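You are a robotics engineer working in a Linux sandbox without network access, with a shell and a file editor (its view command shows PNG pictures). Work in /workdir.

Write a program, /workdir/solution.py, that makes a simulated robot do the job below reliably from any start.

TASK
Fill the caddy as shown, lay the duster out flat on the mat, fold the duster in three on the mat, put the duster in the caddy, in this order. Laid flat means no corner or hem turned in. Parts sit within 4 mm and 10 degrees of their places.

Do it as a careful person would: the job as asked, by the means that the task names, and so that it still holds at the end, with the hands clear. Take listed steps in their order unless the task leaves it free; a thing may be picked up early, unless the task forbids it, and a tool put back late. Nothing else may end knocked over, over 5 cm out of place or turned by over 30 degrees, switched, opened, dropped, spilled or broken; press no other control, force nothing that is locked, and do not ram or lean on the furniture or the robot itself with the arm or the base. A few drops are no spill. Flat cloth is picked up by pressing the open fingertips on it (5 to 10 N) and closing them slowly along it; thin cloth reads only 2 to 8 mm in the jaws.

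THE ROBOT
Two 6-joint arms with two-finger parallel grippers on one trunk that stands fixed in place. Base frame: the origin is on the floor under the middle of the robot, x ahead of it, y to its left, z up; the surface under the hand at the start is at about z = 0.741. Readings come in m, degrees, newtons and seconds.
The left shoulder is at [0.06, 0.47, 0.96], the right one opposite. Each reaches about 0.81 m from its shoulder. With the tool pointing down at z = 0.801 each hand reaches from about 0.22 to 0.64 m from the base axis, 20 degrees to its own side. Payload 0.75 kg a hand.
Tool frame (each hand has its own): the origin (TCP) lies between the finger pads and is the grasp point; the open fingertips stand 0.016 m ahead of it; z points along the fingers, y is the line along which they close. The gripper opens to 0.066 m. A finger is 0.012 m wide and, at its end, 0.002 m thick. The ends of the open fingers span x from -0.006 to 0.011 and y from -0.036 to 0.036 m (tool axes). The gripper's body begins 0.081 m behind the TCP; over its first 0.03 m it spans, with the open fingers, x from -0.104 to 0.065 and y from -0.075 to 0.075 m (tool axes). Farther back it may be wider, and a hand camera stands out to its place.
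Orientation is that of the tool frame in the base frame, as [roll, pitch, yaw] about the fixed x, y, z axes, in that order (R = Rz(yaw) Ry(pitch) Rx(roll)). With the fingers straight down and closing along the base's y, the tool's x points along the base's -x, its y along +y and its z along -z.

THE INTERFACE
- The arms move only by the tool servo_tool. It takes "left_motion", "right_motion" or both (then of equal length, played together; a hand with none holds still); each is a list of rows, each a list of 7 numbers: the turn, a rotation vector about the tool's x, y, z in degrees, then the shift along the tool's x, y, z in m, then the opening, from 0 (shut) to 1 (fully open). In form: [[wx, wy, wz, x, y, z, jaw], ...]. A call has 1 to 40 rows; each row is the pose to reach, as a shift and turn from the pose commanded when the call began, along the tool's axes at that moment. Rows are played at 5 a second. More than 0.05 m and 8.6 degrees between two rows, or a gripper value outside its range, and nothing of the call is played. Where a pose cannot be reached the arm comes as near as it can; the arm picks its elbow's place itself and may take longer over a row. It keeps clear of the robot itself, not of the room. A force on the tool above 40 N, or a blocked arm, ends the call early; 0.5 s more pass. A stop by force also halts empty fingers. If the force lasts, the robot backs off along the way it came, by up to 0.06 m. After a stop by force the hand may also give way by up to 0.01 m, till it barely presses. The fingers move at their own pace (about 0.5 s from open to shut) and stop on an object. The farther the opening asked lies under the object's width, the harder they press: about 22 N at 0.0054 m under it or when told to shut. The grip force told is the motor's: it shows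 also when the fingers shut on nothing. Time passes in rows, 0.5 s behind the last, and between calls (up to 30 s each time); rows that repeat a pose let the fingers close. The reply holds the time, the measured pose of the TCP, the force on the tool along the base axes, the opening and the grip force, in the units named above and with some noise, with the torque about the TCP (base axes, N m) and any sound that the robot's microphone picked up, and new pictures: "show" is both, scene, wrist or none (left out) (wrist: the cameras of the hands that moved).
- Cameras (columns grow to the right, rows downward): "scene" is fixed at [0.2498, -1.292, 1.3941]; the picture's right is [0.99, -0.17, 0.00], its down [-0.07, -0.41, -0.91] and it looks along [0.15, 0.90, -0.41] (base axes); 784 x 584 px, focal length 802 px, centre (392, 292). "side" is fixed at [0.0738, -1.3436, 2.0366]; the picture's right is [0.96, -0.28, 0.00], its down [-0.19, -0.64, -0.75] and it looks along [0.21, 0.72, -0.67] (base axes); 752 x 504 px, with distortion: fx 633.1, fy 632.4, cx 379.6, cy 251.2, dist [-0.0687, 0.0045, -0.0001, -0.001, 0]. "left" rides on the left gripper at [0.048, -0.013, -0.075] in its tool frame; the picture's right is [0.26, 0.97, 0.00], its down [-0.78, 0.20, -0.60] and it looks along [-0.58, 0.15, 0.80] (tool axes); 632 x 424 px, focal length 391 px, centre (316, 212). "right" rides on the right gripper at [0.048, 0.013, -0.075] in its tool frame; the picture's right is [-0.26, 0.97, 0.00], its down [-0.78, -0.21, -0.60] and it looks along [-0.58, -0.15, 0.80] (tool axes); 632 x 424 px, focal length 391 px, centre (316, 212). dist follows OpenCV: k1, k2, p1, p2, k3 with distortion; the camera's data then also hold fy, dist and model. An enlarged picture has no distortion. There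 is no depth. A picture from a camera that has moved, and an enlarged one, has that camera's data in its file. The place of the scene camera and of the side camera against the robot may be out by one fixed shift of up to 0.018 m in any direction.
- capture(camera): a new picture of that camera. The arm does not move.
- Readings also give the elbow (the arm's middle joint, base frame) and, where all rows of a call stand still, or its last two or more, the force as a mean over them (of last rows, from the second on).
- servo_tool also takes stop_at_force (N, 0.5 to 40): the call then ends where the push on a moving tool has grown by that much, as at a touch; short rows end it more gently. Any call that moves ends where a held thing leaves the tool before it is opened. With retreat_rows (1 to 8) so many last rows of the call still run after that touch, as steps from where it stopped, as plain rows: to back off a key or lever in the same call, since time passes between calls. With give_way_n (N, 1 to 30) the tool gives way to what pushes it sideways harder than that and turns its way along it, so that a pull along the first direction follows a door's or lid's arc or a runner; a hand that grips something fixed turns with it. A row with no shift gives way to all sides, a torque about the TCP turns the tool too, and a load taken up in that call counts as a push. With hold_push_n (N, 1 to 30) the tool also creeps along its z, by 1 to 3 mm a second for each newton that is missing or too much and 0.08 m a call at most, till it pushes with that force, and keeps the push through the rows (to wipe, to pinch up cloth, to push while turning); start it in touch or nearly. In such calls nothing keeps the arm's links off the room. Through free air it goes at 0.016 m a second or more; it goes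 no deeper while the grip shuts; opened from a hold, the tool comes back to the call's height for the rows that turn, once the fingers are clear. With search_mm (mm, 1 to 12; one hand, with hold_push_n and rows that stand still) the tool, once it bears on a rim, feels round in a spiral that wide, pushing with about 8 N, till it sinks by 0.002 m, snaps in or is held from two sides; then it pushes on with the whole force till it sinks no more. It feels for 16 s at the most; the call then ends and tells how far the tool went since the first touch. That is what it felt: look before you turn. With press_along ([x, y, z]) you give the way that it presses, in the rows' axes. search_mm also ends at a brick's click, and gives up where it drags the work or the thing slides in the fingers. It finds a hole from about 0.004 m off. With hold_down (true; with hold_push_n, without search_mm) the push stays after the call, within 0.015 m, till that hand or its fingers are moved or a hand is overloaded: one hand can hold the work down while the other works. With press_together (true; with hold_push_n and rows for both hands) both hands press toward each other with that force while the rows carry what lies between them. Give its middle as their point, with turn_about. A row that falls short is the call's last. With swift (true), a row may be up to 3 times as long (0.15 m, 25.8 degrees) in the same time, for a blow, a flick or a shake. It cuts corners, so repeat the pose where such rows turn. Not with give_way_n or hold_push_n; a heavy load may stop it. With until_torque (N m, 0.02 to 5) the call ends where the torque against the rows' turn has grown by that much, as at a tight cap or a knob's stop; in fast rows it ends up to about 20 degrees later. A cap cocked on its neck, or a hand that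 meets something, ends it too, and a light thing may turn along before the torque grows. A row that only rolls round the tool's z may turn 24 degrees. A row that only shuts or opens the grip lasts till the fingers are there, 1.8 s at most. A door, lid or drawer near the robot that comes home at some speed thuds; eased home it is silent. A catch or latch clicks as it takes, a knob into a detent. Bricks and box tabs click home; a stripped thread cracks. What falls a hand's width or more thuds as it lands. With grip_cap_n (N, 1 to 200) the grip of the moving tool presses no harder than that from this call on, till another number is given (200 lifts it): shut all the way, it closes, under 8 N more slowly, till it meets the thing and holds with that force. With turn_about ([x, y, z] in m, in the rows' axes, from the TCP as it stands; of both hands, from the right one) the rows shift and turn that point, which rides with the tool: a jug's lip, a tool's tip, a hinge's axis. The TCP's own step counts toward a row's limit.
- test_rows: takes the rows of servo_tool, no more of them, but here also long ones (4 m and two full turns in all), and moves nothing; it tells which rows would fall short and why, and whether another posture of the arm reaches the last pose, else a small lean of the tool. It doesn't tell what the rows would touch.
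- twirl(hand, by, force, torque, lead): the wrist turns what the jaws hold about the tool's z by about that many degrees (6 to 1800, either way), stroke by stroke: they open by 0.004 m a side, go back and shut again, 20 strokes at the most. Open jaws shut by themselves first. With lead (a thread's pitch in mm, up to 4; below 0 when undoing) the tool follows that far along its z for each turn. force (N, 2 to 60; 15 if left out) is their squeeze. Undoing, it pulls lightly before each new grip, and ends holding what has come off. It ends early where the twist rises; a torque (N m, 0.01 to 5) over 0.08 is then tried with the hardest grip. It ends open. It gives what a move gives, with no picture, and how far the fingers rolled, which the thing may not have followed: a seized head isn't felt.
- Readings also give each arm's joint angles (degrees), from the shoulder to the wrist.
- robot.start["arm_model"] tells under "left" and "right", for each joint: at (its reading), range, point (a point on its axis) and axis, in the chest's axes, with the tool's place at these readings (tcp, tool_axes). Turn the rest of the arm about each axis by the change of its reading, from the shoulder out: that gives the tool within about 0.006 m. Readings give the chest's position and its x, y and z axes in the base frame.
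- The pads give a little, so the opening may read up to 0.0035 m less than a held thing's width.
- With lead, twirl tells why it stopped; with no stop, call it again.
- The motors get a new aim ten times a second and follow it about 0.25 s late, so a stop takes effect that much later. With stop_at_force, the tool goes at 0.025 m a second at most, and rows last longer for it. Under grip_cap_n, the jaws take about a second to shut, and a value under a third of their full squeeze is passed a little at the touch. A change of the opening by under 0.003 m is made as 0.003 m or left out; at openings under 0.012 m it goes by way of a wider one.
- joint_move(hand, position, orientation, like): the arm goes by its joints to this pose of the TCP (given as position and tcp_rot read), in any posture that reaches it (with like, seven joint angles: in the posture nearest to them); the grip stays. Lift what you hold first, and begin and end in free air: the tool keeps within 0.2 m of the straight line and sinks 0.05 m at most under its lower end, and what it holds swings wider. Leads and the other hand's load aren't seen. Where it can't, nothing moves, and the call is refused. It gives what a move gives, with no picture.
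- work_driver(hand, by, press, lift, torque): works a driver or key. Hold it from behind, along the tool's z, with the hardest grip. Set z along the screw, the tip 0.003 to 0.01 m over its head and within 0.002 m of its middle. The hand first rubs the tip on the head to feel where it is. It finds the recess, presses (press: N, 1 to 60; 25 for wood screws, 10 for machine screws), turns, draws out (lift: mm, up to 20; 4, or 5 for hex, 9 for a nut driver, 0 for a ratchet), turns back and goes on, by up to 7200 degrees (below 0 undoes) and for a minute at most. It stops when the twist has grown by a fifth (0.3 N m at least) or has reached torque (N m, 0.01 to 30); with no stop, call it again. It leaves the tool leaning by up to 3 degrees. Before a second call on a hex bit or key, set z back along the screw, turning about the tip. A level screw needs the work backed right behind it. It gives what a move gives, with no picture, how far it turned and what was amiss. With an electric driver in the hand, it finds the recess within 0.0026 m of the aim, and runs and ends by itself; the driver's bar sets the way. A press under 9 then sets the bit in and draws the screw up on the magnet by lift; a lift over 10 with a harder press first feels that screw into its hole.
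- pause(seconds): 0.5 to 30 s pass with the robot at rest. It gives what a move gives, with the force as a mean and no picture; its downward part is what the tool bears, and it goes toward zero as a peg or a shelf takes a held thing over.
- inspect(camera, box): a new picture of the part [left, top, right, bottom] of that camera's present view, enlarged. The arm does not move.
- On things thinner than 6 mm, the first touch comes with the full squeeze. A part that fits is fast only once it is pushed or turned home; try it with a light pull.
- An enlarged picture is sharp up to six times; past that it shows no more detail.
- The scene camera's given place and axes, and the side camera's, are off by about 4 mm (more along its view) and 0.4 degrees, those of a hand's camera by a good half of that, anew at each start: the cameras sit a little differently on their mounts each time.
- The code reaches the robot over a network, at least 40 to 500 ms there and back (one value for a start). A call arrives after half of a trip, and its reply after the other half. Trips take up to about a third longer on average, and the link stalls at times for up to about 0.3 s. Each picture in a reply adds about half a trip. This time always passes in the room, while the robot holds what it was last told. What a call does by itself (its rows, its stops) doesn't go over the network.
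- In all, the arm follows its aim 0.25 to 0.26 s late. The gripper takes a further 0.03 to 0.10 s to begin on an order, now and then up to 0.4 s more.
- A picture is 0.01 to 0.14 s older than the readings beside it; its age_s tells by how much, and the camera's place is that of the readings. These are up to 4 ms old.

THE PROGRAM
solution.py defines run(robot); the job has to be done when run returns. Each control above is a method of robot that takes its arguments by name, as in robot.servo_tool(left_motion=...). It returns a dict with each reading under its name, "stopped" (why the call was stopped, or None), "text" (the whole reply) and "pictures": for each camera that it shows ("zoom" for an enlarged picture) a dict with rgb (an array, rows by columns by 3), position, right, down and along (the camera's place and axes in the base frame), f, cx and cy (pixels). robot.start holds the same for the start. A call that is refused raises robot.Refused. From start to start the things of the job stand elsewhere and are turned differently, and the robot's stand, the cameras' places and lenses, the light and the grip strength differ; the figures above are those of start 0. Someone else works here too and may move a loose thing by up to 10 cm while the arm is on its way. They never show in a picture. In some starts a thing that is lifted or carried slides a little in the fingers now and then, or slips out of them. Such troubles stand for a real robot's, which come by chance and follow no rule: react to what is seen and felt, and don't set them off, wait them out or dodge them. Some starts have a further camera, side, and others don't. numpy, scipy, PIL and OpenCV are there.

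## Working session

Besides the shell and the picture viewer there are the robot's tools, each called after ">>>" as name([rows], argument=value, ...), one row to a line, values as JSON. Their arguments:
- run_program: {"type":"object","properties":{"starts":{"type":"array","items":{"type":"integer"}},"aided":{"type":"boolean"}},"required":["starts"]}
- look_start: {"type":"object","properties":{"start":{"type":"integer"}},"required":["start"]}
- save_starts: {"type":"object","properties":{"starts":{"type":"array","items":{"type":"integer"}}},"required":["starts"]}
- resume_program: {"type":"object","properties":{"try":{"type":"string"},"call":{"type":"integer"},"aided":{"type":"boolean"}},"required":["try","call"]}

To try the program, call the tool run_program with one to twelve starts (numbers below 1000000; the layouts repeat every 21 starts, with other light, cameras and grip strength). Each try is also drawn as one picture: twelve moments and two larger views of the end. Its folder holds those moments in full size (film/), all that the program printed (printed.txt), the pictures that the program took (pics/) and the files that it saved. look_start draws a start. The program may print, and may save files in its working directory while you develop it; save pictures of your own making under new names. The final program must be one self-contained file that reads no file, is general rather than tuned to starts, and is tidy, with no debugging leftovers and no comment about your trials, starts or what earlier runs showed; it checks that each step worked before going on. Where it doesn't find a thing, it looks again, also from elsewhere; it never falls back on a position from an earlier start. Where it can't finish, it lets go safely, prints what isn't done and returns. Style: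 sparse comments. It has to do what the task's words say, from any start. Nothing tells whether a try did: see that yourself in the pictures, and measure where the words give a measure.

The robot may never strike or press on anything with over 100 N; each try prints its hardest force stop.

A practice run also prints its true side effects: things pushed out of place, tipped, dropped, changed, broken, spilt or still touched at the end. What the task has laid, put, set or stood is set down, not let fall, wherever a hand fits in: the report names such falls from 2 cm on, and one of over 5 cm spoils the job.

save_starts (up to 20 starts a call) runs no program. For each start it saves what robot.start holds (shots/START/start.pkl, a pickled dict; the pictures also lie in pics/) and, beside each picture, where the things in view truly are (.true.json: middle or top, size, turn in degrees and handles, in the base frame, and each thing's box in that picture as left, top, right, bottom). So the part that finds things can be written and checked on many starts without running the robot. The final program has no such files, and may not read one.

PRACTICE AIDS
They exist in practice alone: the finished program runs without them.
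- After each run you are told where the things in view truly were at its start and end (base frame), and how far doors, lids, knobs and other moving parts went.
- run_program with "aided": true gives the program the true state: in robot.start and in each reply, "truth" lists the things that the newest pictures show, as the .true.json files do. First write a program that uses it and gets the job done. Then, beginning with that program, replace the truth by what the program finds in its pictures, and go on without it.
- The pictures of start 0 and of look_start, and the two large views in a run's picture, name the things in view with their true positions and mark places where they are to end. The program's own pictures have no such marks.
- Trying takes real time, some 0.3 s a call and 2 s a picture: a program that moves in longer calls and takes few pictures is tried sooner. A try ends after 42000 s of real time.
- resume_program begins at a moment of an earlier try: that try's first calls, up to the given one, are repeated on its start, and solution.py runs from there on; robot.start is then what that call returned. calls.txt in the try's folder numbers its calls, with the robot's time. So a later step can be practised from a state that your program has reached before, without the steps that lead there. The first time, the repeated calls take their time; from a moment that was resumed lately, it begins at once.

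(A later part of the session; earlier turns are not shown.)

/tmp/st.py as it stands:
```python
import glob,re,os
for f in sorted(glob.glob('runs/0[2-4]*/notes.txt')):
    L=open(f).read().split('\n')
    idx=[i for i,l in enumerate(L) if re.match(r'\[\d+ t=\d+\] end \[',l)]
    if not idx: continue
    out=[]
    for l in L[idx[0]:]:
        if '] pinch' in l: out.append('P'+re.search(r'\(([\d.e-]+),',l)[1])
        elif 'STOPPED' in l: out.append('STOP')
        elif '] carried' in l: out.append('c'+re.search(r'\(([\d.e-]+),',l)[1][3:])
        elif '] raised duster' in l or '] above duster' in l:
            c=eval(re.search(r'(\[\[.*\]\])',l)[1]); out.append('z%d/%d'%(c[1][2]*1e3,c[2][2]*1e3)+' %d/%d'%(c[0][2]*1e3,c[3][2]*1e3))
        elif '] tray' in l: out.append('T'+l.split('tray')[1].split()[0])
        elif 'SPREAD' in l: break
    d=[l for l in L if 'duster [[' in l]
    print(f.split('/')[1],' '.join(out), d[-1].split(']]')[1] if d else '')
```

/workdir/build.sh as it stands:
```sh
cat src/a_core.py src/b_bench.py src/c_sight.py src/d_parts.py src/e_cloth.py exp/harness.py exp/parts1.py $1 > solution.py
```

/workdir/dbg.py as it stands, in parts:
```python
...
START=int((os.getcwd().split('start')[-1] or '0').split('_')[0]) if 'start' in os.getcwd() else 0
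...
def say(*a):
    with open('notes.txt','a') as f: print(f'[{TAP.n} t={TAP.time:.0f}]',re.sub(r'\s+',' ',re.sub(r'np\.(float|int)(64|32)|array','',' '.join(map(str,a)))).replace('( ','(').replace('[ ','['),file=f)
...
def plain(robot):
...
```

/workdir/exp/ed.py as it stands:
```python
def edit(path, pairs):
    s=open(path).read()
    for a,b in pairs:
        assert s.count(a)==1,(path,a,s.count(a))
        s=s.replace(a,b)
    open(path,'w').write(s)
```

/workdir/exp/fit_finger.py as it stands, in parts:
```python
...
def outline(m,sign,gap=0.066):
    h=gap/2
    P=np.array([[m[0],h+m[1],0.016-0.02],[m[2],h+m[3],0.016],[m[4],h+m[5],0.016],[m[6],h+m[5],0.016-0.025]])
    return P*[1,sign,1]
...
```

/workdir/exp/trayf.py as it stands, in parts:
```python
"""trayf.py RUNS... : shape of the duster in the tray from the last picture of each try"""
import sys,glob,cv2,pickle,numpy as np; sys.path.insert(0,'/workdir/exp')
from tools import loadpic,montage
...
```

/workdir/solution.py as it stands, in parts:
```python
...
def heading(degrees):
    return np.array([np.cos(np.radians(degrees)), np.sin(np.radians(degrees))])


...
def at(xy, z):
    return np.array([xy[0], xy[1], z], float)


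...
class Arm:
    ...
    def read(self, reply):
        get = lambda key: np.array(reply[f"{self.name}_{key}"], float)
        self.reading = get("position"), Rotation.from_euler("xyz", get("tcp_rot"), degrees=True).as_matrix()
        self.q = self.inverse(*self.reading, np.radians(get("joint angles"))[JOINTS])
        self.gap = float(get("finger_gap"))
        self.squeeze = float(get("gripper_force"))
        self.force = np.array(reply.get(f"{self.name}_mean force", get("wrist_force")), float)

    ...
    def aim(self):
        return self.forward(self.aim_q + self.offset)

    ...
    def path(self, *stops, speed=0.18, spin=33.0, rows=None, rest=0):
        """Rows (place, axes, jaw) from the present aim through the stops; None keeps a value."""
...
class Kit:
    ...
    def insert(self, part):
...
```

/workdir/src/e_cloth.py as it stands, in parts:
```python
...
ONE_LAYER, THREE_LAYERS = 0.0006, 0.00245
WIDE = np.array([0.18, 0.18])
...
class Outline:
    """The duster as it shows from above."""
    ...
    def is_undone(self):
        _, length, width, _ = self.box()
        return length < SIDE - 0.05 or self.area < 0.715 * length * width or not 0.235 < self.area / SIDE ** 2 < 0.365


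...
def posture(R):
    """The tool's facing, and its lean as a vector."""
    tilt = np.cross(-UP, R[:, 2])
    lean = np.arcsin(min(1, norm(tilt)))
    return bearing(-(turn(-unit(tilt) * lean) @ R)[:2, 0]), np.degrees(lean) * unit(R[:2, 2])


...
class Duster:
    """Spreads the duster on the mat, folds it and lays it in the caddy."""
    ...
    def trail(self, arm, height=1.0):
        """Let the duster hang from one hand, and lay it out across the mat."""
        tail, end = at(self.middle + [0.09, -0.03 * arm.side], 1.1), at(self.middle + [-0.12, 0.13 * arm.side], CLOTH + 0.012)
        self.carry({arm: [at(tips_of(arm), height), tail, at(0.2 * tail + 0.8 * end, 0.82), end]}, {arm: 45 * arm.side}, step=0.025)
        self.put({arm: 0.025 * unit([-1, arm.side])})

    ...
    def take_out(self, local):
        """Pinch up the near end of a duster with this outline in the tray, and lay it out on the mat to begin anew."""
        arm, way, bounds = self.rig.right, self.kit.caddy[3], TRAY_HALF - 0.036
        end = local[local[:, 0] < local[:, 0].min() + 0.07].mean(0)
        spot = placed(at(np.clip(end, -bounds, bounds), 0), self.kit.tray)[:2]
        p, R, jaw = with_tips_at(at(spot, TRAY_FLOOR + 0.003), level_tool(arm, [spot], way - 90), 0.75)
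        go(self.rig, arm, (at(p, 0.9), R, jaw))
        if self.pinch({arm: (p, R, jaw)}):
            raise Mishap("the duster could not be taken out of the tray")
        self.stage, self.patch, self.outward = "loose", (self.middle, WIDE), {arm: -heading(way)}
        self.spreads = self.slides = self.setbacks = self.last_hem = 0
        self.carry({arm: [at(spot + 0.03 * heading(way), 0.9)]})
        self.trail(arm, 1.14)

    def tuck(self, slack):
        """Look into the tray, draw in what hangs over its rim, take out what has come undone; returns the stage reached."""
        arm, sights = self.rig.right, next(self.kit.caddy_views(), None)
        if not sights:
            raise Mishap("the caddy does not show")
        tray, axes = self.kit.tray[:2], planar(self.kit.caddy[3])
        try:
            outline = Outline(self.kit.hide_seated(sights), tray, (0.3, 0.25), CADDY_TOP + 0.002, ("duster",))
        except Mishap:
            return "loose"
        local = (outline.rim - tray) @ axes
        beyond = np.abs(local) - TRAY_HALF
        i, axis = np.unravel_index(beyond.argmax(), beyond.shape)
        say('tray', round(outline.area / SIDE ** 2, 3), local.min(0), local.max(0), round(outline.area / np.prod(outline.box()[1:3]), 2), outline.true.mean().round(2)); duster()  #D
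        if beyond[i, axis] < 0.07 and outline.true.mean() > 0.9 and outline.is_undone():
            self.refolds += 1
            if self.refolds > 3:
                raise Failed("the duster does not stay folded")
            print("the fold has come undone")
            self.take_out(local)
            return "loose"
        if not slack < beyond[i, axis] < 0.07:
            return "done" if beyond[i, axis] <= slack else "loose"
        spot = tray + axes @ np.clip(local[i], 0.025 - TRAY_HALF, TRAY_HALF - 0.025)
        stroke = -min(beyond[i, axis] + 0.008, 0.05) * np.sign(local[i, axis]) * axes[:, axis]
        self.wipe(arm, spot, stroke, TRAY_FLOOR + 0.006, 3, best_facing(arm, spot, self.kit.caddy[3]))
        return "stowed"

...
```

```bash
cd /workdir; grep -h "\] tray" runs/0[2-4]*/notes.txt | grep -v "1.0$"; cat > /tmp/ed2.py <<'EOF'
import sys; sys.path.insert(0,'/workdir/exp')
from ed import edit
edit('/workdir/src/e_cloth.py',[
("""        self.stage, self.patch, self.outward = "loose", (self.middle, WIDE), {arm: -heading(way)}
        self.spreads = self.slides = self.setbacks = self.last_hem = 0
        self.carry({arm: [at(spot + 0.03 * heading(way), 0.9)]})
        self.trail(arm, 1.14)
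""","""        self.outward = {arm: -heading(way)}
        self.carry({arm: [at(spot + 0.03 * heading(way), 0.9)]})
        self.stage, self.patch = "loose", (self.middle, WIDE)
        self.spreads = self.slides = self.setbacks = self.last_hem = 0
        self.trail(arm, 1.14)
"""),
("outline.true.mean() > 0.9 and outline.is_undone()","outline.true.mean() > 0.8 and outline.is_undone()"),
])
EOF
python /tmp/ed2.py
cat > exp/e27.py <<'EOF'
MODE={270:'fake',271:'fake',272:'fake',273:'heap',274:'heap',275:'twist',276:'twist',277:'three',278:'three',279:'three'}
def main(robot):
    global THREE_LAYERS
    mode=MODE.get(START); once=[1]
    if mode=='three': THREE_LAYERS=1
    if mode=='fake':
        real=Outline.is_undone
        Outline.is_undone=lambda s: bool(once and once.pop()) or real(s)
    if mode in('heap','twist'):
        carry=Duster.carry
        def spoilt(s,ways,facings=None,step=0.022):
            arm=s.rig.right; way=ways.get(arm,[])
            if once and s.stage=='folded' and len(way)==3:
                once.pop(); say('FAULT',mode); a,b,c=way
                if mode=='heap': return carry(s,{arm:[at(0.8*a+0.2*b,a[2]),at(0.6*a+0.4*b,b[2]),at(0.5*a+0.5*b,c[2])]},facings,step)
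                f=posture(arm.aim[1])[0]
                carry(s,{arm:[0.8*a+0.2*b]},{arm:f},step)
                carry(s,{arm:[0.6*a+0.4*b]},{arm:f+90},0.004)
                return carry(s,{arm:[b,c]},{arm:f+170},0.008)
            return carry(s,ways,facings,step)
        Duster.carry=spoilt
    plain(robot)
EOF
sh build.sh exp/e27.py; python -m pyflakes solution.py | head; python -c "exec(open('solution.py').read())"
```

```text
[140 t=239] tray 0.346 [-0.1323 -0.0556] [0.1398 0.0647] 0.88
[137 t=244] tray 0.314 [-0.1378 -0.0596] [0.1287 0.0436] 0.85
[344 t=493] tray 0.295 [-0.139 -0.0553] [0.1226 0.041 ] 0.91
[344 t=473] tray 0.332 [-0.1301 -0.061 ] [0.1373 0.066 ] 0.92
[36 t=252] tray 0.286 [-0.1484 -0.0552] [0.1196 0.0492] 0.89
python3.13: No module named pyflakes
```

>>> run_program(starts=[270,271,272,273,274,275,276,277,278,279,280,281], aided=true)

```text
start 270: the program ran to its end; ended at 1066 s after 633 calls; force stops 0; side effects: none; picture: runs/048_start270/film.png
truly, at the start (base frame, m): caddy middle [0.507, -0.416, 0.755], turned -91.0 degrees; beeswax tin middle [0.449, 0.296, 0.757], turned 118.0 degrees; cork rubbing block middle [0.337, 0.372, 0.758], turned -78.0 degrees; pale filler stick middle [0.37, 0.242, 0.765], turned -157.0 degrees; dark filler stick middle [0.363, 0.296, 0.765], turned -167.0 degrees; small oil bottle middle [0.31, 0.281, 0.781], turned -166.0 degrees; duster middle [0.592, 0.274, 0.743], its own corners [[0.444, 0.41, 0.742], [0.444, 0.143, 0.744], [0.724, 0.134, 0.749], [0.726, 0.415, 0.748]], 98% lying open; mat top [0.49, -0.035, 0.743], turned -90.0 degrees; caddy top [0.507, -0.448, 0.746], turned -91.0 degrees
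truly, at the end (base frame, m): caddy middle [0.503, -0.421, 0.755], turned -90.0 degrees; beeswax tin middle [0.384, -0.353, 0.771], turned 10.0 degrees; cork rubbing block middle [0.451, -0.354, 0.772], turned 90.0 degrees; pale filler stick middle [0.507, -0.353, 0.779], turned 122.0 degrees; dark filler stick middle [0.557, -0.353, 0.779], turned 106.0 degrees; small oil bottle middle [0.622, -0.352, 0.795], turned 99.0 degrees; duster middle [0.473, 0.029, 0.756], its own corners [[0.354, 0.162, 0.747], [0.532, 0.058, 0.755], [0.534, -0.061, 0.744], [0.494, 0.017, 0.76]], 40% lying open; caddy top [0.503, -0.453, 0.746], turned -90.0 degrees; forked post middle [0.38, -0.611, 0.75], turned 0.0 degrees; model slat middle [0.548, -0.55, 0.745], turned 0.0 degrees; model leg middle [0.36, -0.717, 0.768], turned -93.0 degrees; crest rail middle [0.548, -0.606, 0.747], turned 0.0 degrees
the fold has come undone
the duster's corner is not where it was
the duster is not where it was
the duster's corner is not where it was
the duster is not where it was
the duster's corner is not where it was
the duster's corner is not where it was
the duster is not where it was
the duster is not where it was
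the duster was not found; not done: lay the duster flat, fold the duster, put the duster in the caddy

start 271: the program ran to its end; ended at 1302 s after 831 calls; force stops 0; side effects: none; picture: runs/048_start271/film.png
truly, at the start (base frame, m): caddy middle [0.525, -0.418, 0.755], turned -90.0 degrees; beeswax tin middle [0.372, 0.385, 0.757], turned 88.0 degrees; cork rubbing block middle [0.409, 0.317, 0.758], turned 162.0 degrees; pale filler stick middle [0.292, 0.088, 0.765], turned -67.0 degrees; dark filler stick middle [0.307, 0.228, 0.765], turned 31.0 degrees; small oil bottle middle [0.351, 0.305, 0.781], turned 4.0 degrees; duster middle [0.579, 0.309, 0.741], its own corners [[0.44, 0.455, 0.74], [0.43, 0.176, 0.744], [0.714, 0.167, 0.741], [0.718, 0.447, 0.741]], 100% lying open; mat top [0.49, -0.035, 0.743], turned -90.0 degrees; caddy top [0.525, -0.45, 0.746], turned -90.0 degrees
truly, at the end (base frame, m): caddy middle [0.523, -0.428, 0.755], turned -88.0 degrees; beeswax tin middle [0.4, -0.365, 0.771], turned -12.0 degrees; cork rubbing block middle [0.468, -0.363, 0.772], turned 91.0 degrees; pale filler stick middle [0.524, -0.361, 0.779], turned -133.0 degrees; dark filler stick middle [0.574, -0.359, 0.779], turned -39.0 degrees; small oil bottle middle [0.638, -0.355, 0.795], turned -81.0 degrees; duster middle [0.442, 0.111, 0.755], its own corners [[0.269, 0.154, 0.751], [0.447, 0.079, 0.744], [0.571, 0.038, 0.744], [0.446, 0.099, 0.786]], 36% lying open; mat top [0.49, -0.035, 0.743], turned -90.0 degrees; caddy top [0.524, -0.46, 0.746], turned -88.0 degrees; forked post middle [0.38, -0.611, 0.75], turned 0.0 degrees; model slat middle [0.548, -0.55, 0.745], turned 0.0 degrees; crest rail middle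 [0.548, -0.606, 0.747], turned 0.0 degrees
the fold has come undone
the duster slipped
the duster's corner is not where it was
the duster's corner is not where it was
the duster's corner is not where it was
the duster's corner is not where it was
the duster's corner is not where it was
the duster's corner is not where it was
the duster's corner is not where it was
the hands would meet
the duster's corner is not where it was
the duster's corner is not where it was
the duster's corner is not where it was
the duster is not where it was
the duster is not where it was
the duster is not where it was
the duster's corner is not where it was
the duster's corner is not where it was
the duster is not where it was
the duster is not where it was
the duster is not where it was
the duster is not where it was
the duster's corner is not where it was
the duster's corner could not be picked up
the duster could not be brought further; not done: lay the duster flat, fold the duster, put the duster in the caddy

start 272: the program ran to its end; ended at 1656 s after 1004 calls; force stops 2, the hardest at 41 N; side effects: none; picture: runs/048_start272/film.png
truly, at the start (base frame, m): caddy middle [0.496, -0.414, 0.755], turned -91.0 degrees; beeswax tin middle [0.309, 0.28, 0.757], turned -20.0 degrees; cork rubbing block middle [0.439, 0.361, 0.759], turned -8.0 degrees; pale filler stick middle [0.359, 0.349, 0.765], turned 167.0 degrees; dark filler stick middle [0.442, 0.309, 0.766], turned -122.0 degrees; small oil bottle middle [0.406, 0.236, 0.781], turned -40.0 degrees; duster middle [0.576, 0.289, 0.741], its own corners [[0.43, 0.431, 0.741], [0.431, 0.157, 0.744], [0.712, 0.149, 0.741], [0.713, 0.429, 0.741]], 100% lying open; mat top [0.49, -0.035, 0.743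], turned -90.0 degrees; caddy top [0.496, -0.446, 0.746], turned -91.0 degrees
truly, at the end (base frame, m): caddy middle [0.493, -0.423, 0.755], turned -89.0 degrees; beeswax tin middle [0.372, -0.356, 0.771], turned -100.0 degrees; cork rubbing block middle [0.44, -0.356, 0.772], turned -90.0 degrees; pale filler stick middle [0.496, -0.355, 0.779], turned 72.0 degrees; dark filler stick middle [0.545, -0.353, 0.779], turned -170.0 degrees; small oil bottle middle [0.61, -0.352, 0.795], turned -121.0 degrees; duster middle [0.501, 0.052, 0.745], its own corners [[0.645, -0.088, 0.755], [0.614, 0.148, 0.744], [0.367, 0.19, 0.746], [0.396, -0.06, 0.751]], 95% lying open; mat top [0.49, -0.035, 0.743], turned -90.0 degrees; caddy top [0.493, -0.455, 0.746], turned -89.0 degrees; forked post middle [0.38, -0.611, 0.75], turned 0.0 degrees; model slat middle [0.548, -0.55, 0.745], turned 0.0 degrees; model leg middle [0.36, -0.717, 0.768], turned -93.0 degrees; crest rail middle [0.548, -0.606, 0.747], turned 0.0 degrees
the beeswax tin is not in the hand
the beeswax tin is not in the hand
the fold has come undone
the duster's corner is not where it was
the duster's corner is not where it was
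the duster's corner is not where it was
the duster's corner is not where it was
the hands would meet
the hands would meet
the hands would meet
the hands would meet
the duster's corner is not where it was
the duster could not be brought further; not done: lay the duster flat, fold the duster, put the duster in the caddy

start 273: the program ran to its end; ended at 1060 s after 557 calls; force stops 0; side effects: none; picture: runs/048_start273/film.png
truly, at the start (base frame, m): caddy middle [0.471, -0.412, 0.755], turned -93.0 degrees; beeswax tin middle [0.324, 0.375, 0.757], turned -14.0 degrees; cork rubbing block middle [0.423, 0.381, 0.758], turned 55.0 degrees; pale filler stick middle [0.43, 0.326, 0.765], turned -123.0 degrees; dark filler stick middle [0.292, 0.109, 0.765], turned 13.0 degrees; small oil bottle middle [0.322, 0.284, 0.781], turned -58.0 degrees; duster middle [0.59, 0.303, 0.742], its own corners [[0.45, 0.454, 0.74], [0.44, 0.174, 0.744], [0.722, 0.159, 0.741], [0.733, 0.436, 0.743]], 100% lying open; mat top [0.49, -0.035, 0.743], turned -90.0 degrees; caddy top [0.469, -0.444, 0.746], turned -93.0 degrees
truly, at the end (base frame, m): caddy middle [0.466, -0.417, 0.755], turned -92.0 degrees; beeswax tin middle [0.349, -0.343, 0.771], turned -114.0 degrees; cork rubbing block middle [0.418, -0.346, 0.772], turned -92.0 degrees; pale filler stick middle [0.474, -0.349, 0.779], turned 169.0 degrees; dark filler stick middle [0.524, -0.351, 0.779], turned -49.0 degrees; small oil bottle middle [0.587, -0.353, 0.795], turned -144.0 degrees; duster middle [0.454, -0.454, 0.751], its own corners [[0.607, -0.437, 0.75], [0.346, -0.404, 0.75], [0.318, -0.481, 0.758], [0.573, -0.485, 0.75]], 36% lying open; mat top [0.49, -0.035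, 0.743], turned -90.0 degrees; caddy top [0.465, -0.449, 0.746], turned -92.0 degrees; forked post middle [0.38, -0.611, 0.75], turned 0.0 degrees; model slat middle [0.548, -0.55, 0.745], turned 0.0 degrees; model leg middle [0.36, -0.717, 0.768], turned -93.0 degrees; crest rail middle [0.548, -0.606, 0.747], turned 0.0 degrees
the fold has come undone
done

start 274: the program ran to its end; ended at 855 s after 541 calls; force stops 0; side effects: none; picture: runs/048_start274/film.png
truly, at the start (base frame, m): caddy middle [0.428, -0.366, 0.755], turned -91.0 degrees; beeswax tin middle [0.372, 0.317, 0.757], turned -152.0 degrees; cork rubbing block middle [0.358, 0.399, 0.758], turned 89.0 degrees; pale filler stick middle [0.317, 0.439, 0.765], turned 110.0 degrees; dark filler stick middle [0.273, 0.319, 0.765], turned -7.0 degrees; small oil bottle middle [0.281, 0.382, 0.781], turned -141.0 degrees; duster middle [0.534, 0.378, 0.752], its own corners [[0.413, 0.481, 0.741], [0.462, 0.261, 0.746], [0.633, 0.311, 0.742], [0.626, 0.48, 0.742]], 51% lying open; mat top [0.44, 0.015, 0.743], turned -90.0 degrees; caddy top [0.428, -0.398, 0.746], turned -91.0 degrees
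truly, at the end (base frame, m): caddy middle [0.423, -0.375, 0.755], turned -90.0 degrees; beeswax tin middle [0.303, -0.306, 0.771], turned 114.0 degrees; cork rubbing block middle [0.371, -0.306, 0.772], turned -91.0 degrees; pale filler stick middle [0.427, -0.307, 0.779], turned -3.0 degrees; dark filler stick middle [0.477, -0.307, 0.779], turned -97.0 degrees; small oil bottle middle [0.542, -0.307, 0.795], turned 117.0 degrees; duster middle [0.425, -0.398, 0.751], its own corners [[0.57, -0.37, 0.758], [0.32, -0.386, 0.782], [0.298, -0.432, 0.755], [0.536, -0.408, 0.746]], 38% lying open; mat top [0.44, 0.015, 0.743], turned -90.0 degrees; caddy top [0.423, -0.407, 0.746], turned -90.0 degrees; forked post middle [0.33, -0.561, 0.75], turned 0.0 degrees; model slat middle [0.498, -0.5, 0.745], turned 0.0 degrees; crest rail middle [0.498, -0.556, 0.747], turned 0.0 degrees; model leg middle [0.31, -0.667, 0.768], turned -93.0 degrees; cherry plank middle [0.498, -0.61, 0.752], turned 0.0 degrees; dark plank middle [0.498, -0.653, 0.752], turned 0.0 degrees; model leg middle [0.318, -0.733, 0.768], turned -88.0 degrees
the fold has come undone
done

start 275: the program ran to its end; ended at 1530 s after 878 calls; force stops 0; side effects: none; picture: runs/048_start275/film.png
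truly, at the start (base frame, m): caddy middle [0.431, -0.354, 0.755], turned -91.0 degrees; beeswax tin middle [0.295, 0.369, 0.757], turned -100.0 degrees; cork rubbing block middle [0.305, 0.453, 0.758], turned -177.0 degrees; pale filler stick middle [0.378, 0.318, 0.765], turned 72.0 degrees; dark filler stick middle [0.311, 0.298, 0.765], turned 113.0 degrees; small oil bottle middle [0.364, 0.408, 0.781], turned 61.0 degrees; duster middle [0.534, 0.378, 0.752], its own corners [[0.413, 0.481, 0.741], [0.462, 0.26, 0.746], [0.633, 0.311, 0.742], [0.626, 0.48, 0.742]], 51% lying open; mat top [0.44, 0.015, 0.743], turned -90.0 degrees; caddy top [0.431, -0.386, 0.746], turned -91.0 degrees; leaflet middle [0.769, 0.22, 0.873], turned -90.0 degrees
truly, at the end (base frame, m): caddy middle [0.427, -0.362, 0.755], turned -90.0 degrees; beeswax tin middle [0.307, -0.292, 0.771], turned 161.0 degrees; cork rubbing block middle [0.375, -0.294, 0.772], turned 89.0 degrees; pale filler stick middle [0.431, -0.293, 0.779], turned -26.0 degrees; dark filler stick middle [0.481, -0.293, 0.779], turned 27.0 degrees; small oil bottle middle [0.546, -0.294, 0.795], turned -47.0 degrees; duster middle [0.416, -0.387, 0.752], its own corners [[0.556, -0.337, 0.753], [0.305, -0.361, 0.772], [0.285, -0.412, 0.747], [0.522, -0.422, 0.762]], 34% lying open; mat top [0.44, 0.015, 0.743], turned -90.0 degrees; caddy top [0.427, -0.394, 0.746], turned -90.0 degrees; forked post middle [0.33, -0.561, 0.75], turned 0.0 degrees; model slat middle [0.498, -0.5, 0.745], turned 0.0 degrees; model leg middle [0.31, -0.667, 0.768], turned -93.0 degrees; crest rail middle [0.498, -0.556, 0.747], turned 0.0 degrees; cherry plank middle [0.498, -0.61, 0.752], turned 0.0 degrees; model leg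 middle [0.318, -0.733, 0.768], turned -88.0 degrees; dark plank middle [0.498, -0.653, 0.752], turned 0.0 degrees
the fold has come undone
the duster's corner is not where it was
the duster's corner is not where it was
the duster's corner is not where it was
the duster's corner is not where it was
the duster's corner is not where it was
the duster's corner is not where it was
the duster's corner is not where it was
the hands would meet
the hands would meet
done

start 276: the program ran to its end; ended at 1020 s after 582 calls; force stops 0; side effects: none; picture: runs/048_start276/film.png
truly, at the start (base frame, m): caddy middle [0.425, -0.35, 0.755], turned -87.0 degrees; beeswax tin middle [0.327, 0.356, 0.757], turned -75.0 degrees; cork rubbing block middle [0.395, 0.435, 0.758], turned 137.0 degrees; pale filler stick middle [0.427, 0.336, 0.765], turned 91.0 degrees; dark filler stick middle [0.429, 0.278, 0.765], turned -4.0 degrees; small oil bottle middle [0.274, 0.291, 0.781], turned 145.0 degrees; duster middle [0.534, 0.378, 0.752], its own corners [[0.413, 0.481, 0.741], [0.462, 0.26, 0.746], [0.633, 0.311, 0.742], [0.626, 0.48, 0.742]], 51% lying open; mat top [0.44, 0.015, 0.743], turned -90.0 degrees; caddy top [0.427, -0.382, 0.746], turned -87.0 degrees; leaflet middle [0.769, 0.22, 0.873], turned -90.0 degrees
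truly, at the end (base frame, m): caddy middle [0.417, -0.361, 0.755], turned -86.0 degrees; beeswax tin middle [0.292, -0.301, 0.771], turned -167.0 degrees; cork rubbing block middle [0.361, -0.297, 0.772], turned 92.0 degrees; pale filler stick middle [0.417, -0.293, 0.779], turned -7.0 degrees; dark filler stick middle [0.467, -0.289, 0.779], turned -94.0 degrees; small oil bottle middle [0.531, -0.285, 0.795], turned 68.0 degrees; duster middle [0.417, -0.388, 0.753], its own corners [[0.551, -0.323, 0.764], [0.293, -0.357, 0.753], [0.284, -0.424, 0.75], [0.506, -0.384, 0.752]], 36% lying open; mat top [0.44, 0.015, 0.743], turned -90.0 degrees; caddy top [0.42, -0.393, 0.746], turned -86.0 degrees; forked post middle [0.33, -0.561, 0.75], turned 0.0 degrees; model slat middle [0.498, -0.5, 0.745], turned 0.0 degrees; crest rail middle [0.498, -0.556, 0.747], turned 0.0 degrees; model leg middle [0.31, -0.667, 0.768], turned -93.0 degrees; cherry plank middle [0.498, -0.61, 0.752], turned 0.0 degrees; dark plank middle [0.498, -0.653, 0.752], turned 0.0 degrees; model leg middle [0.318, -0.733, 0.768], turned -88.0 degrees
the beeswax tin is not in the hand
the fold has come undone
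done

start 277: the program ran to its end; ended at 452 s after 347 calls; force stops 0; side effects: none; picture: runs/048_start277/film.png
truly, at the start (base frame, m): caddy middle [0.515, -0.253, 0.755], turned -85.0 degrees; beeswax tin middle [0.364, 0.57, 0.757], turned -173.0 degrees; cork rubbing block middle [0.443, 0.508, 0.759], turned -127.0 degrees; pale filler stick middle [0.425, 0.432, 0.765], turned 39.0 degrees; dark filler stick middle [0.289, 0.3, 0.765], turned -56.0 degrees; small oil bottle middle [0.354, 0.451, 0.781], turned 31.0 degrees; duster middle [0.578, 0.453, 0.741], its own corners [[0.429, 0.59, 0.741], [0.438, 0.312, 0.744], [0.721, 0.321, 0.741], [0.71, 0.6, 0.741]], 100% lying open; mat top [0.49, 0.115, 0.743], turned -90.0 degrees; caddy top [0.518, -0.285, 0.746], turned -85.0 degrees
truly, at the end (base frame, m): caddy middle [0.512, -0.267, 0.755], turned -83.0 degrees; beeswax tin middle [0.385, -0.213, 0.771], turned 57.0 degrees; cork rubbing block middle [0.452, -0.205, 0.772], turned 96.0 degrees; pale filler stick middle [0.507, -0.199, 0.779], turned -72.0 degrees; dark filler stick middle [0.557, -0.192, 0.779], turned -128.0 degrees; small oil bottle middle [0.621, -0.185, 0.795], turned -74.0 degrees; duster middle [0.496, -0.296, 0.751], its own corners [[0.622, -0.234, 0.77], [0.359, -0.291, 0.763], [0.381, -0.354, 0.747], [0.638, -0.291, 0.747]], 34% lying open; mat top [0.49, 0.115, 0.743], turned -90.0 degrees; caddy top [0.516, -0.298, 0.746], turned -83.0 degrees; forked post middle [0.38, -0.461, 0.75], turned 0.0 degrees; model leg middle [0.36, -0.567, 0.768], turned -93.0 degrees; model slat middle [0.548, -0.4, 0.745], turned 0.0 degrees; model leg middle [0.368, -0.633, 0.768], turned -88.0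 degrees; crest rail middle [0.548, -0.456, 0.747], turned 0.0 degrees; cherry plank middle [0.548, -0.51, 0.752], turned 0.0 degrees; dark plank middle [0.548, -0.553, 0.752], turned 0.0 degrees
the cork block is not where it was
done

start 278: the program ran to its end; ended at 539 s after 420 calls; force stops 0; side effects: none; picture: runs/048_start278/film.png
truly, at the start (base frame, m): caddy middle [0.456, -0.353, 0.755], turned -90.0 degrees; beeswax tin middle [0.279, 0.394, 0.757], turned -93.0 degrees; cork rubbing block middle [0.391, 0.412, 0.758], turned -155.0 degrees; pale filler stick middle [0.342, 0.356, 0.765], turned -103.0 degrees; dark filler stick middle [0.369, 0.461, 0.765], turned 94.0 degrees; small oil bottle middle [0.395, 0.309, 0.781], turned 165.0 degrees; duster middle [0.539, 0.307, 0.743], its own corners [[0.41, 0.464, 0.741], [0.379, 0.205, 0.744], [0.656, 0.151, 0.741], [0.681, 0.429, 0.762]], 98% lying open; mat top [0.44, 0.015, 0.743], turned -90.0 degrees; caddy top [0.456, -0.385, 0.746], turned -90.0 degrees
truly, at the end (base frame, m): caddy middle [0.449, -0.364, 0.755], turned -88.0 degrees; beeswax tin middle [0.326, -0.299, 0.771], turned 149.0 degrees; cork rubbing block middle [0.395, -0.298, 0.772], turned 91.0 degrees; pale filler stick middle [0.451, -0.295, 0.779], turned 159.0 degrees; dark filler stick middle [0.501, -0.293, 0.779], turned 11.0 degrees; small oil bottle middle [0.565, -0.291, 0.795], turned 59.0 degrees; duster middle [0.436, -0.385, 0.753], its own corners [[0.56, -0.33, 0.789], [0.31, -0.385, 0.754], [0.338, -0.449, 0.747], [0.565, -0.351, 0.747]], 36% lying open; mat top [0.44, 0.015, 0.743], turned -90.0 degrees; caddy top [0.45, -0.396, 0.746], turned -88.0 degrees;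 forked post middle [0.33, -0.561, 0.75], turned 0.0 degrees; model slat middle [0.498, -0.5, 0.745], turned 0.0 degrees; crest rail middle [0.498, -0.556, 0.747], turned 0.0 degrees; model leg middle [0.31, -0.667, 0.768], turned -93.0 degrees; cherry plank middle [0.498, -0.61, 0.752], turned 0.0 degrees; dark plank middle [0.498, -0.653, 0.752], turned 0.0 degrees; model leg middle [0.318, -0.733, 0.768], turned -88.0 degrees
the cork block is not where it was
the beeswax tin is not in the hand
done

start 279: the program ran to its end; ended at 516 s after 368 calls; force stops 0; side effects: none; picture: runs/048_start279/film.png
truly, at the start (base frame, m): caddy middle [0.456, -0.354, 0.755], turned -86.0 degrees; beeswax tin middle [0.359, 0.306, 0.757], turned 98.0 degrees; cork rubbing block middle [0.376, 0.382, 0.758], turned -84.0 degrees; pale filler stick middle [0.285, 0.343, 0.765], turned -25.0 degrees; dark filler stick middle [0.299, 0.466, 0.765], turned -80.0 degrees; small oil bottle middle [0.31, 0.399, 0.781], turned 162.0 degrees; duster middle [0.534, 0.378, 0.752], its own corners [[0.413, 0.481, 0.741], [0.462, 0.26, 0.746], [0.633, 0.311, 0.742], [0.626, 0.48, 0.742]], 51% lying open; mat top [0.44, 0.015, 0.743], turned -90.0 degrees; caddy top [0.459, -0.386, 0.746], turned -86.0 degrees; leaflet middle [0.769, 0.22, 0.873], turned -90.0 degrees
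truly, at the end (base frame, m): caddy middle [0.452, -0.363, 0.755], turned -85.0 degrees; beeswax tin middle [0.328, -0.305, 0.771], turned 11.0 degrees; cork rubbing block middle [0.394, -0.299, 0.772], turned 95.0 degrees; pale filler stick middle [0.45, -0.294, 0.779], turned -112.0 degrees; dark filler stick middle [0.5, -0.29, 0.779], turned 165.0 degrees; small oil bottle middle [0.564, -0.285, 0.795], turned 64.0 degrees; duster middle [0.446, -0.394, 0.752], its own corners [[0.58, -0.34, 0.748], [0.316, -0.368, 0.758], [0.32, -0.427, 0.749], [0.504, -0.423, 0.747]], 36% lying open; mat top [0.44, 0.015, 0.743], turned -90.0 degrees; caddy top [0.455, -0.395, 0.746], turned -85.0 degrees; forked post middle [0.33, -0.561, 0.75], turned 0.0 degrees; model slat middle [0.498, -0.5, 0.745], turned 0.0 degrees; model leg middle [0.31, -0.667, 0.768], turned -93.0 degrees; crest rail middle [0.498, -0.556, 0.747], turned 0.0 degrees; cherry plank middle [0.498, -0.61, 0.752], turned 0.0 degrees; model leg middle [0.318, -0.733, 0.768], turned -88.0 degrees; dark plank middle [0.498, -0.653, 0.752], turned 0.0 degrees
done

start 280: the program ran to its end; ended at 529 s after 347 calls; force stops 0; side effects: none; picture: runs/048_start280/film.png
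truly, at the start (base frame, m): caddy middle [0.496, -0.408, 0.755], turned -93.0 degrees; beeswax tin middle [0.381, 0.387, 0.757], turned -91.0 degrees; cork rubbing block middle [0.36, 0.285, 0.758], turned 118.0 degrees; pale filler stick middle [0.292, 0.396, 0.765], turned -84.0 degrees; dark filler stick middle [0.29, 0.168, 0.765], turned 0.0 degrees; small oil bottle middle [0.432, 0.257, 0.781], turned 108.0 degrees; duster middle [0.586, 0.304, 0.741], its own corners [[0.438, 0.447, 0.741], [0.442, 0.167, 0.744], [0.724, 0.168, 0.749], [0.72, 0.446, 0.741]], 100% lying open; mat top [0.49, -0.035, 0.743], turned -90.0 degrees; caddy top [0.494, -0.44, 0.746], turned -93.0 degrees
truly, at the end (base frame, m): caddy middle [0.484, -0.42, 0.755], turned -91.0 degrees; beeswax tin middle [0.365, -0.349, 0.771], turned 163.0 degrees; cork rubbing block middle [0.433, -0.351, 0.772], turned 88.0 degrees; pale filler stick middle [0.49, -0.351, 0.779], turned 173.0 degrees; dark filler stick middle [0.54, -0.352, 0.779], turned -65.0 degrees; small oil bottle middle [0.604, -0.353, 0.795], turned -9.0 degrees; duster middle [0.475, -0.441, 0.751], its own corners [[0.601, -0.419, 0.782], [0.341, -0.417, 0.769], [0.353, -0.497, 0.747], [0.577, -0.423, 0.747]], 35% lying open; mat top [0.49, -0.035, 0.743], turned -90.0 degrees; caddy top [0.484, -0.452, 0.746], turned -91.0 degrees; forked post middle [0.38, -0.611, 0.75], turned 0.0 degrees; model slat middle [0.548, -0.55, 0.745], turned 0.0 degrees; model leg middle [0.36, -0.717, 0.768], turned -93.0 degrees; crest rail middle [0.548, -0.606, 0.747], turned 0.0 degrees
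the cork block is not where it was
done

start 281: the program ran to its end; ended at 414 s after 325 calls; force stops 0; side effects: none; picture: runs/048_start281/film.png
truly, at the start (base frame, m): caddy middle [0.505, -0.398, 0.755], turned -86.0 degrees; beeswax tin middle [0.38, 0.347, 0.757], turned 128.0 degrees; cork rubbing block middle [0.432, 0.261, 0.758], turned -134.0 degrees; pale filler stick middle [0.302, 0.279, 0.765], turned -65.0 degrees; dark filler stick middle [0.29, 0.338, 0.765], turned -124.0 degrees; small oil bottle middle [0.353, 0.263, 0.781], turned 6.0 degrees; duster middle [0.589, 0.292, 0.742], its own corners [[0.454, 0.446, 0.741], [0.434, 0.176, 0.744], [0.714, 0.142, 0.741], [0.734, 0.42, 0.746]], 100% lying open; mat top [0.49, -0.035, 0.743], turned -90.0 degrees; caddy top [0.507, -0.43, 0.746], turned -86.0 degrees
truly, at the end (base frame, m): caddy middle [0.499, -0.402, 0.755], turned -86.0 degrees; beeswax tin middle [0.374, -0.343, 0.771], turned 35.0 degrees; cork rubbing block middle [0.442, -0.338, 0.772], turned 94.0 degrees; pale filler stick middle [0.498, -0.334, 0.779], turned -141.0 degrees; dark filler stick middle [0.548, -0.33, 0.779], turned 152.0 degrees; small oil bottle middle [0.612, -0.326, 0.795], turned -72.0 degrees; duster middle [0.502, -0.436, 0.751], its own corners [[0.644, -0.406, 0.762], [0.385, -0.404, 0.775], [0.377, -0.486, 0.749], [0.626, -0.475, 0.747]], 36% lying open; mat top [0.49, -0.035, 0.743], turned -90.0 degrees; caddy top [0.502, -0.434, 0.746], turned -86.0 degrees; forked post middle [0.38, -0.611, 0.75], turned 0.0 degrees; model slat middle [0.548, -0.55, 0.745], turned 0.0 degrees; model leg middle [0.36, -0.717, 0.768], turned -93.0 degrees; crest rail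 middle [0.548, -0.606, 0.747], turned 0.0 degrees
done
```

```bash
cd /workdir; cp final_046.py solution.py; ls runs | tail -12
```

```text
048_start270
048_start271
048_start272
048_start273
048_start274
048_start275
048_start276
048_start277
048_start278
048_start279
048_start280
048_start281
```

```bash
cd /workdir; cmp solution.py final_046.py && echo same; python /tmp/st.py | grep ^048; for s in 270 271; do echo == $s; awk '/fold has|\] tray/{f=1} f' runs/048_start$s/notes.txt | grep -v "carried\|duster \[\[\|caddy" | cut -c1-190 | head -70; done
```

```text
same
048_start270 P0.0025 c025 z808/819 759/744 c025 c025 z1068/1058 806/783 c025 T0.311 P0.0028 c028 c028  0.48 0.776
048_start271 P0.0054 c054 z803/803 759/744 c054 c051 z1059/1049 797/800 c048 T0.322 P0.0026 c026 c026  0.36 0.786
048_start272 STOP P0.0022 STOP P0.0022 P0.0019 c019 z819/781 747/744 c019 c019 z1063/1018 816/768 c019 T0.315 P0.0019 c019 c019  0.7 0.777
048_start273 P0.003 c03 z823/818 760/744 c03 c03 z1067/1053 803/796 c03 T0.119 P0.003 c03 c03  0.36 0.774
048_start274 P0.0033 c033 z838/823 758/744 c024 c024 z1085/1064 823/794 c024 T0.152 P0.0024 c024 c024  0.38 0.782
048_start275 P0.0022 P0.0026 c026 z824/805 755/744 c026 c025 z1077/1046 812/798 c025 c025 c025 T0.229 P0.0027 c027 c027  0.34 0.772
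048_start276 P0.0026 c026 z809/799 752/744 c026 c026 z1068/1046 808/794 c026 c026 c026 T0.225 P0.0026 c026 c026  0.36 0.771
048_start277 P0.005 P0.0027 P0.003 c03 z810/792 762/744 c03 c03 z1063/1038 835/797 c03 T0.281  0.34 0.776
048_start278 P0.0022 P0.0025 P0.0023 c023 z818/809 761/744 c023 c022 z1068/1046 838/795 c022 T0.3  0.36 0.789
048_start279 P0.0024 P0.0024 P0.0024 c024 z831/818 757/744 c024 c024 z1081/1057 808/798 c024 T0.3  0.36 0.77
048_start280 P0.0021 P0.0024 c024 z837/809 760/744 c024 c024 z1083/1042 823/789 c024 T0.294  0.35 0.782
048_start281 P0.0026 c024 z816/813 761/744 c026 c026 z1074/1055 803/782 c026 T0.293  0.36 0.775
== 270
[316 t=460] tray 0.311 [-0.1369 -0.0509] [0.1241 0.0595] 0.86 1.0
[323 t=479] pinch [(0.0028, 30.1)]
[330 t=498] view left -7.1
[330 t=498] view right -13.0
[333 t=502] see 0.296 1.0 [0.2339 0.1247] 29 -39 [144, 57] [([0.35 , -0.219]), ([0.504, -0.051]), ([0.394, -0.006]), ([0.283, -0.164])]
[333 t=502] SPREAD -1
[335 t=506] corner [0.3944 -0.0055] -51 False [3. 3.] -58 False
[336 t=506] corner [0.3496 -0.2189] 91 False [-3. 0.] 91 False
[343 t=524] pinch [(0.0017, 24.8), (0.002, 29.4)]
[349 t=538] view left -0.3
[349 t=538] view right 0.4
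[352 t=543] see 0.596 1.0 [0.266 0.2496] 68 -18 [36, 56] [([0.345, -0.151]), ([0.571, 0.022]), ([0.343, 0.12 ]), ([0.313, -0.129])]
[352 t=543] SPREAD -1
[354 t=546] corner [0.3429 0.1203] -55 False [-3. 5.] -56 False
[355 t=546] corner [0.3445 -0.1509] 86 False [-0. -3.] 88 False
[361 t=561] pinch [(0.0014, 27.1), (0.0017, 29.8)]
[367 t=575] view left -0.3
[367 t=575] view right 0.4
[370 t=579] see 0.565 1.0 [0.262 0.2427] 92 -3 [35, None] [([0.322, -0.144]), ([0.565, 0.004]), ([0.335, 0.112]), ([0.482, -0.144])]
[370 t=579] SHAKE right
[373 t=586] corner [0.3225 -0.1436] 53 False [-4. -2.] 47 True
[378 t=597] pinch [(0.0022, 29.8)]
[384 t=613] view left -7.1
[384 t=613] view right -13.0
[387 t=616] see 0.211 0.72 [0.1513 0.1501] 62 42 [None, None] [([0.522, 0.015]), ([0.52 , -0.104]), ([0.436, 0.021])]
[387 t=616] view left -13.3
[387 t=616] view right -12.4
[390 t=619] see 0.288 0.81 [0.2007 0.1513] 60 41 [None, None] [([0.523, 0.015]), ([0.52 , -0.103]), ([0.439, 0.023])]
[390 t=619] view left -15.5
[390 t=619] view right -12.4
[393 t=621] see 0.323 0.82 [0.2243 0.1514] 59 40 [None, None] [([0.524, 0.013]), ([0.519, -0.105]), ([0.438, 0.022])]
[393 t=621] SHAKE right
[396 t=628] MISHAP the duster's corner is not where it was
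[398 t=630] view left -15.7
[398 t=630] view right -12.4
[401 t=634] see 0.399 1.0 [0.2957 0.1525] 62 41 [92, 76] [([0.32 , -0.206]), ([0.522, 0.012]), ([0.321, -0.083]), ([0.519, -0.107]), ([0.435, 0.018])]
[401 t=634] SPREAD 1
[403 t=638] corner [0.5222 0.0124] -140 False [-1. 5.] -140 False
[404 t=638] MISHAP the duster is not where it was
[406 t=640] view left -14.6
[406 t=640] view right -28.4
[409 t=644] see 0.394 1.0 [0.2956 0.1516] 62 41 [92, 74] [([0.321, -0.208]), ([0.523, 0.012]), ([0.321, -0.083]), ([0.519, -0.108]), ([0.436, 0.017])]
[409 t=644] SHAKE right
[412 t=651] MISHAP the duster's corner is not where it was
[414 t=653] view left -14.6
[414 t=653] view right -28.4
[417 t=656] see 0.395 1.0 [0.2955 0.1515] 61 41 [93, 74] [([0.321, -0.207]), ([0.523, 0.012]), ([0.32 , -0.084]), ([0.519, -0.107]), ([0.437, 0.018])]
[417 t=656] SPREAD -1
[419 t=660] corner [0.4366 0.0184] -66 True [6. 10.] -70 True
[420 t=660] MISHAP the duster is not where it was
[422 t=663] view left -14.6
[422 t=663] view right -28.4
[425 t=666] see 0.394 1.0 [0.2956 0.1516] 62 41 [92, 74] [([0.321, -0.206]), ([0.523, 0.012]), ([0.321, -0.082]), ([0.518, -0.109]), ([0.436, 0.018])]
[425 t=666] SHAKE left
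[428 t=673] corner [0.3212 -0.0821] -61 False [5. 9.] -70 False
[434 t=688] pinch [(0.0022, 11.1)]
[439 t=702] view left -7.1
[439 t=702] view right -13.0
[442 t=706] see 0.274 1.0 [0.1856 0.143 ] 30 -4 [None, None] [([0.499, 0.041]), ([0.504, 0.166]), ([0.336, 0.071]), ([0.343, 0.175])]
[442 t=706] SHAKE left
[445 t=712] corner [0.3359 0.0707] 34 True [15. -14.] 59 False
[450 t=722] pinch [(0.0017, 29.9)]
[455 t=736] view left -7.1
[455 t=736] view right -13.0
[458 t=740] see 0.359 1.0 [0.2748 0.1579] 100 -28 [None, 102] [([0.518, -0.067]), ([0.343, 0.022]), ([0.338, 0.165]), ([0.479, 0.122])]
[458 t=740] SPREAD 1
[460 t=744] corner [0.4795 0.1219] -145 True [-2. 3.] -142 True
[461 t=744] MISHAP the duster's corner is not where it was
[463 t=746] view left -8.9
[463 t=746] view right -25.9
== 271
[304 t=423] tray 0.322 [-0.1398 -0.0533] [0.1372 0.0523] 0.9 1.0
[309 t=436] pinch [(0.0026, 29.6)]
[316 t=454] view left -12.3
[316 t=454] view right -12.0
[319 t=458] see 0.307 1.0 [0.2405 0.1146] 26 39 [115, 115] [([0.335, -0.218]), ([0.517, -0.076]), ([0.469, -0.005]), ([0.287, -0.146])]
[319 t=458] SPREAD -1
[321 t=462] corner [0.4687 -0.0048] -110 True [6. -0.] -110 False
[322 t=462] corner [0.3352 -0.2176] 70 False [1. 0.] 71 False
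[329 t=472] pinch [(0.0016, 27.3), (0.0019, 28.3)]
[335 t=486] view left -0.7
[335 t=486] view right 0.4
[338 t=490] see 0.715 1.0 [0.2767 0.2678] 95 -23 [9, 43] [([0.325, -0.127]), ([0.589, 0.037]), ([0.34 , 0.149]), ([0.422, -0.173])]
[338 t=490] SPREAD -1
[340 t=493] corner [0.3401 0.1486] -62 False [-1. 3.] -64 False
[341 t=493] corner [0.3247 -0.127 ] 21 False [2. -1.] 28 True
[347 t=507] pinch [(0.0013, 25.3), (0.0016, 29.9)]
[348 t=511] STOPPED stopped in row 16 (left hand): the held thing left the tool; the commanded pose is now the measured one
[348 t=511] MISHAP the duster slipped
[356 t=530] view left -16.8
[356 t=530] view right -15.9
[359 t=534] see 0.463 1.0 [0.2918 0.1749] 66 41 [68, 139] [([0.545, -0.092]), ([0.529, 0.049]), ([0.458, 0.065]), ([0.325, -0.158]), ([0.456, -0.154]), ([0.306, -0.083])]
[359 t=534] SHAKE right
[362 t=541] corner [0.3247 -0.158 ] 49 True [0. 1.] 50 True
[367 t=548] pinch [(0.0016, 22.4)]
[373 t=563] view left -12.3
[373 t=563] view right -12.0
[376 t=567] see 0.205 0.79 [0.1533 0.1517] 48 -40 [204, 173] [([0.502, -0.123]), ([0.543, -0.06 ]), ([0.508, 0.03 ]), ([0.441, 0.038])]
[376 t=567] view left -16.3
[376 t=567] view right -12.1
[379 t=570] see 0.337 0.91 [0.2652 0.1532] 71 -43 [207, 166] [([0.499, -0.12 ]), ([0.537, -0.055]), ([0.506, 0.03 ]), ([0.442, 0.038])]
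[379 t=570] view left -16.3
[379 t=570] view right -19.2
[382 t=572] see 0.317 0.88 [0.2389 0.1524] 58 -42 [172, 173] [([0.501, -0.12 ]), ([0.542, -0.055]), ([0.507, 0.031]), ([0.44 , 0.038]), ([0.386, -0.161])]
[382 t=572] SPREAD 1
[384 t=576] corner [0.5073 0.0312] -144 False [1. -2.] -147 False
[385 t=576] MISHAP the duster's corner is not where it was
[387 t=578] view left -16.0
[387 t=578] view right -15.5
[390 t=581] see 0.306 0.87 [0.2304 0.1526] 55 -41 [204, None] [([0.501, -0.12 ]), ([0.541, -0.055]), ([0.507, 0.029]), ([0.441, 0.037])]
[390 t=581] view left -16.1
[390 t=581] view right -15.5
[393 t=583] see 0.303 0.86 [0.2282 0.1532] 54 -41 [215, 173] [([0.502, -0.12 ]), ([0.541, -0.055]), ([0.507, 0.03 ]), ([0.439, 0.037])]
[393 t=583] view left -16.2
[393 t=583] view right -15.5
[396 t=585] see 0.304 0.86 [0.2278 0.1529] 52 -41 [205, 171] [([0.501, -0.12 ]), ([0.542, -0.056]), ([0.507, 0.032]), ([0.438, 0.037])]
[396 t=585] SPREAD -1
[398 t=589] corner [0.4378 0.0368] -55 False [0. 1.] -54 False
[399 t=589] MISHAP the duster's corner is not where it was
[401 t=591] view left -16.2
[401 t=591] view right -15.5
[405 t=596] see 0.298 0.85 [0.2238 0.1529] 51 -41 [212, None] [([0.502, -0.119]), ([0.54 , -0.056]), ([0.507, 0.03 ]), ([0.44 , 0.037])]
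[405 t=596] view left -16.2
[405 t=596] view right -15.5
[408 t=598] see 0.298 0.85 [0.2244 0.1527] 51 -41 [204, None] [([0.501, -0.12 ]), ([0.54 , -0.055]), ([0.508, 0.03 ]), ([0.44 , 0.038]), ([0.423, -0.149])]
[408 t=598] view left -16.2
[408 t=598] view right -15.5
[411 t=600] see 0.297 0.86 [0.2242 0.1522] 51 -41 [202, None] [([0.501, -0.119]), ([0.54 , -0.055]), ([0.506, 0.031]), ([0.44 , 0.037])]
[411 t=600] SHAKE left
[414 t=606] corner [0.4395 0.0375] -57 False [-2. -0.] -54 False
[420 t=619] pinch [(0.0019, 22.3)]
[425 t=632] view left -12.3
[425 t=632] view right -12.0
[428 t=636] see 0.369 1.0 [0.2582 0.1757] 80 -42 [80, 80] [([0.443, -0.091]), ([0.53 , 0.058]), ([0.377, 0.194])]
[428 t=636] SPREAD 1
[430 t=639] corner [0.3771 0.1944] -108 False [1. 1.] -109 False
[431 t=639] MISHAP the duster's corner is not where it was
[433 t=642] view left -21.4
[433 t=642] view right -21.3
[436 t=644] see 0.362 1.0 [0.2524 0.1754] 79 -42 [76, 76] [([0.44 , -0.088]), ([0.53 , 0.057]), ([0.379, 0.194])]
[436 t=644] SPREAD -1
```

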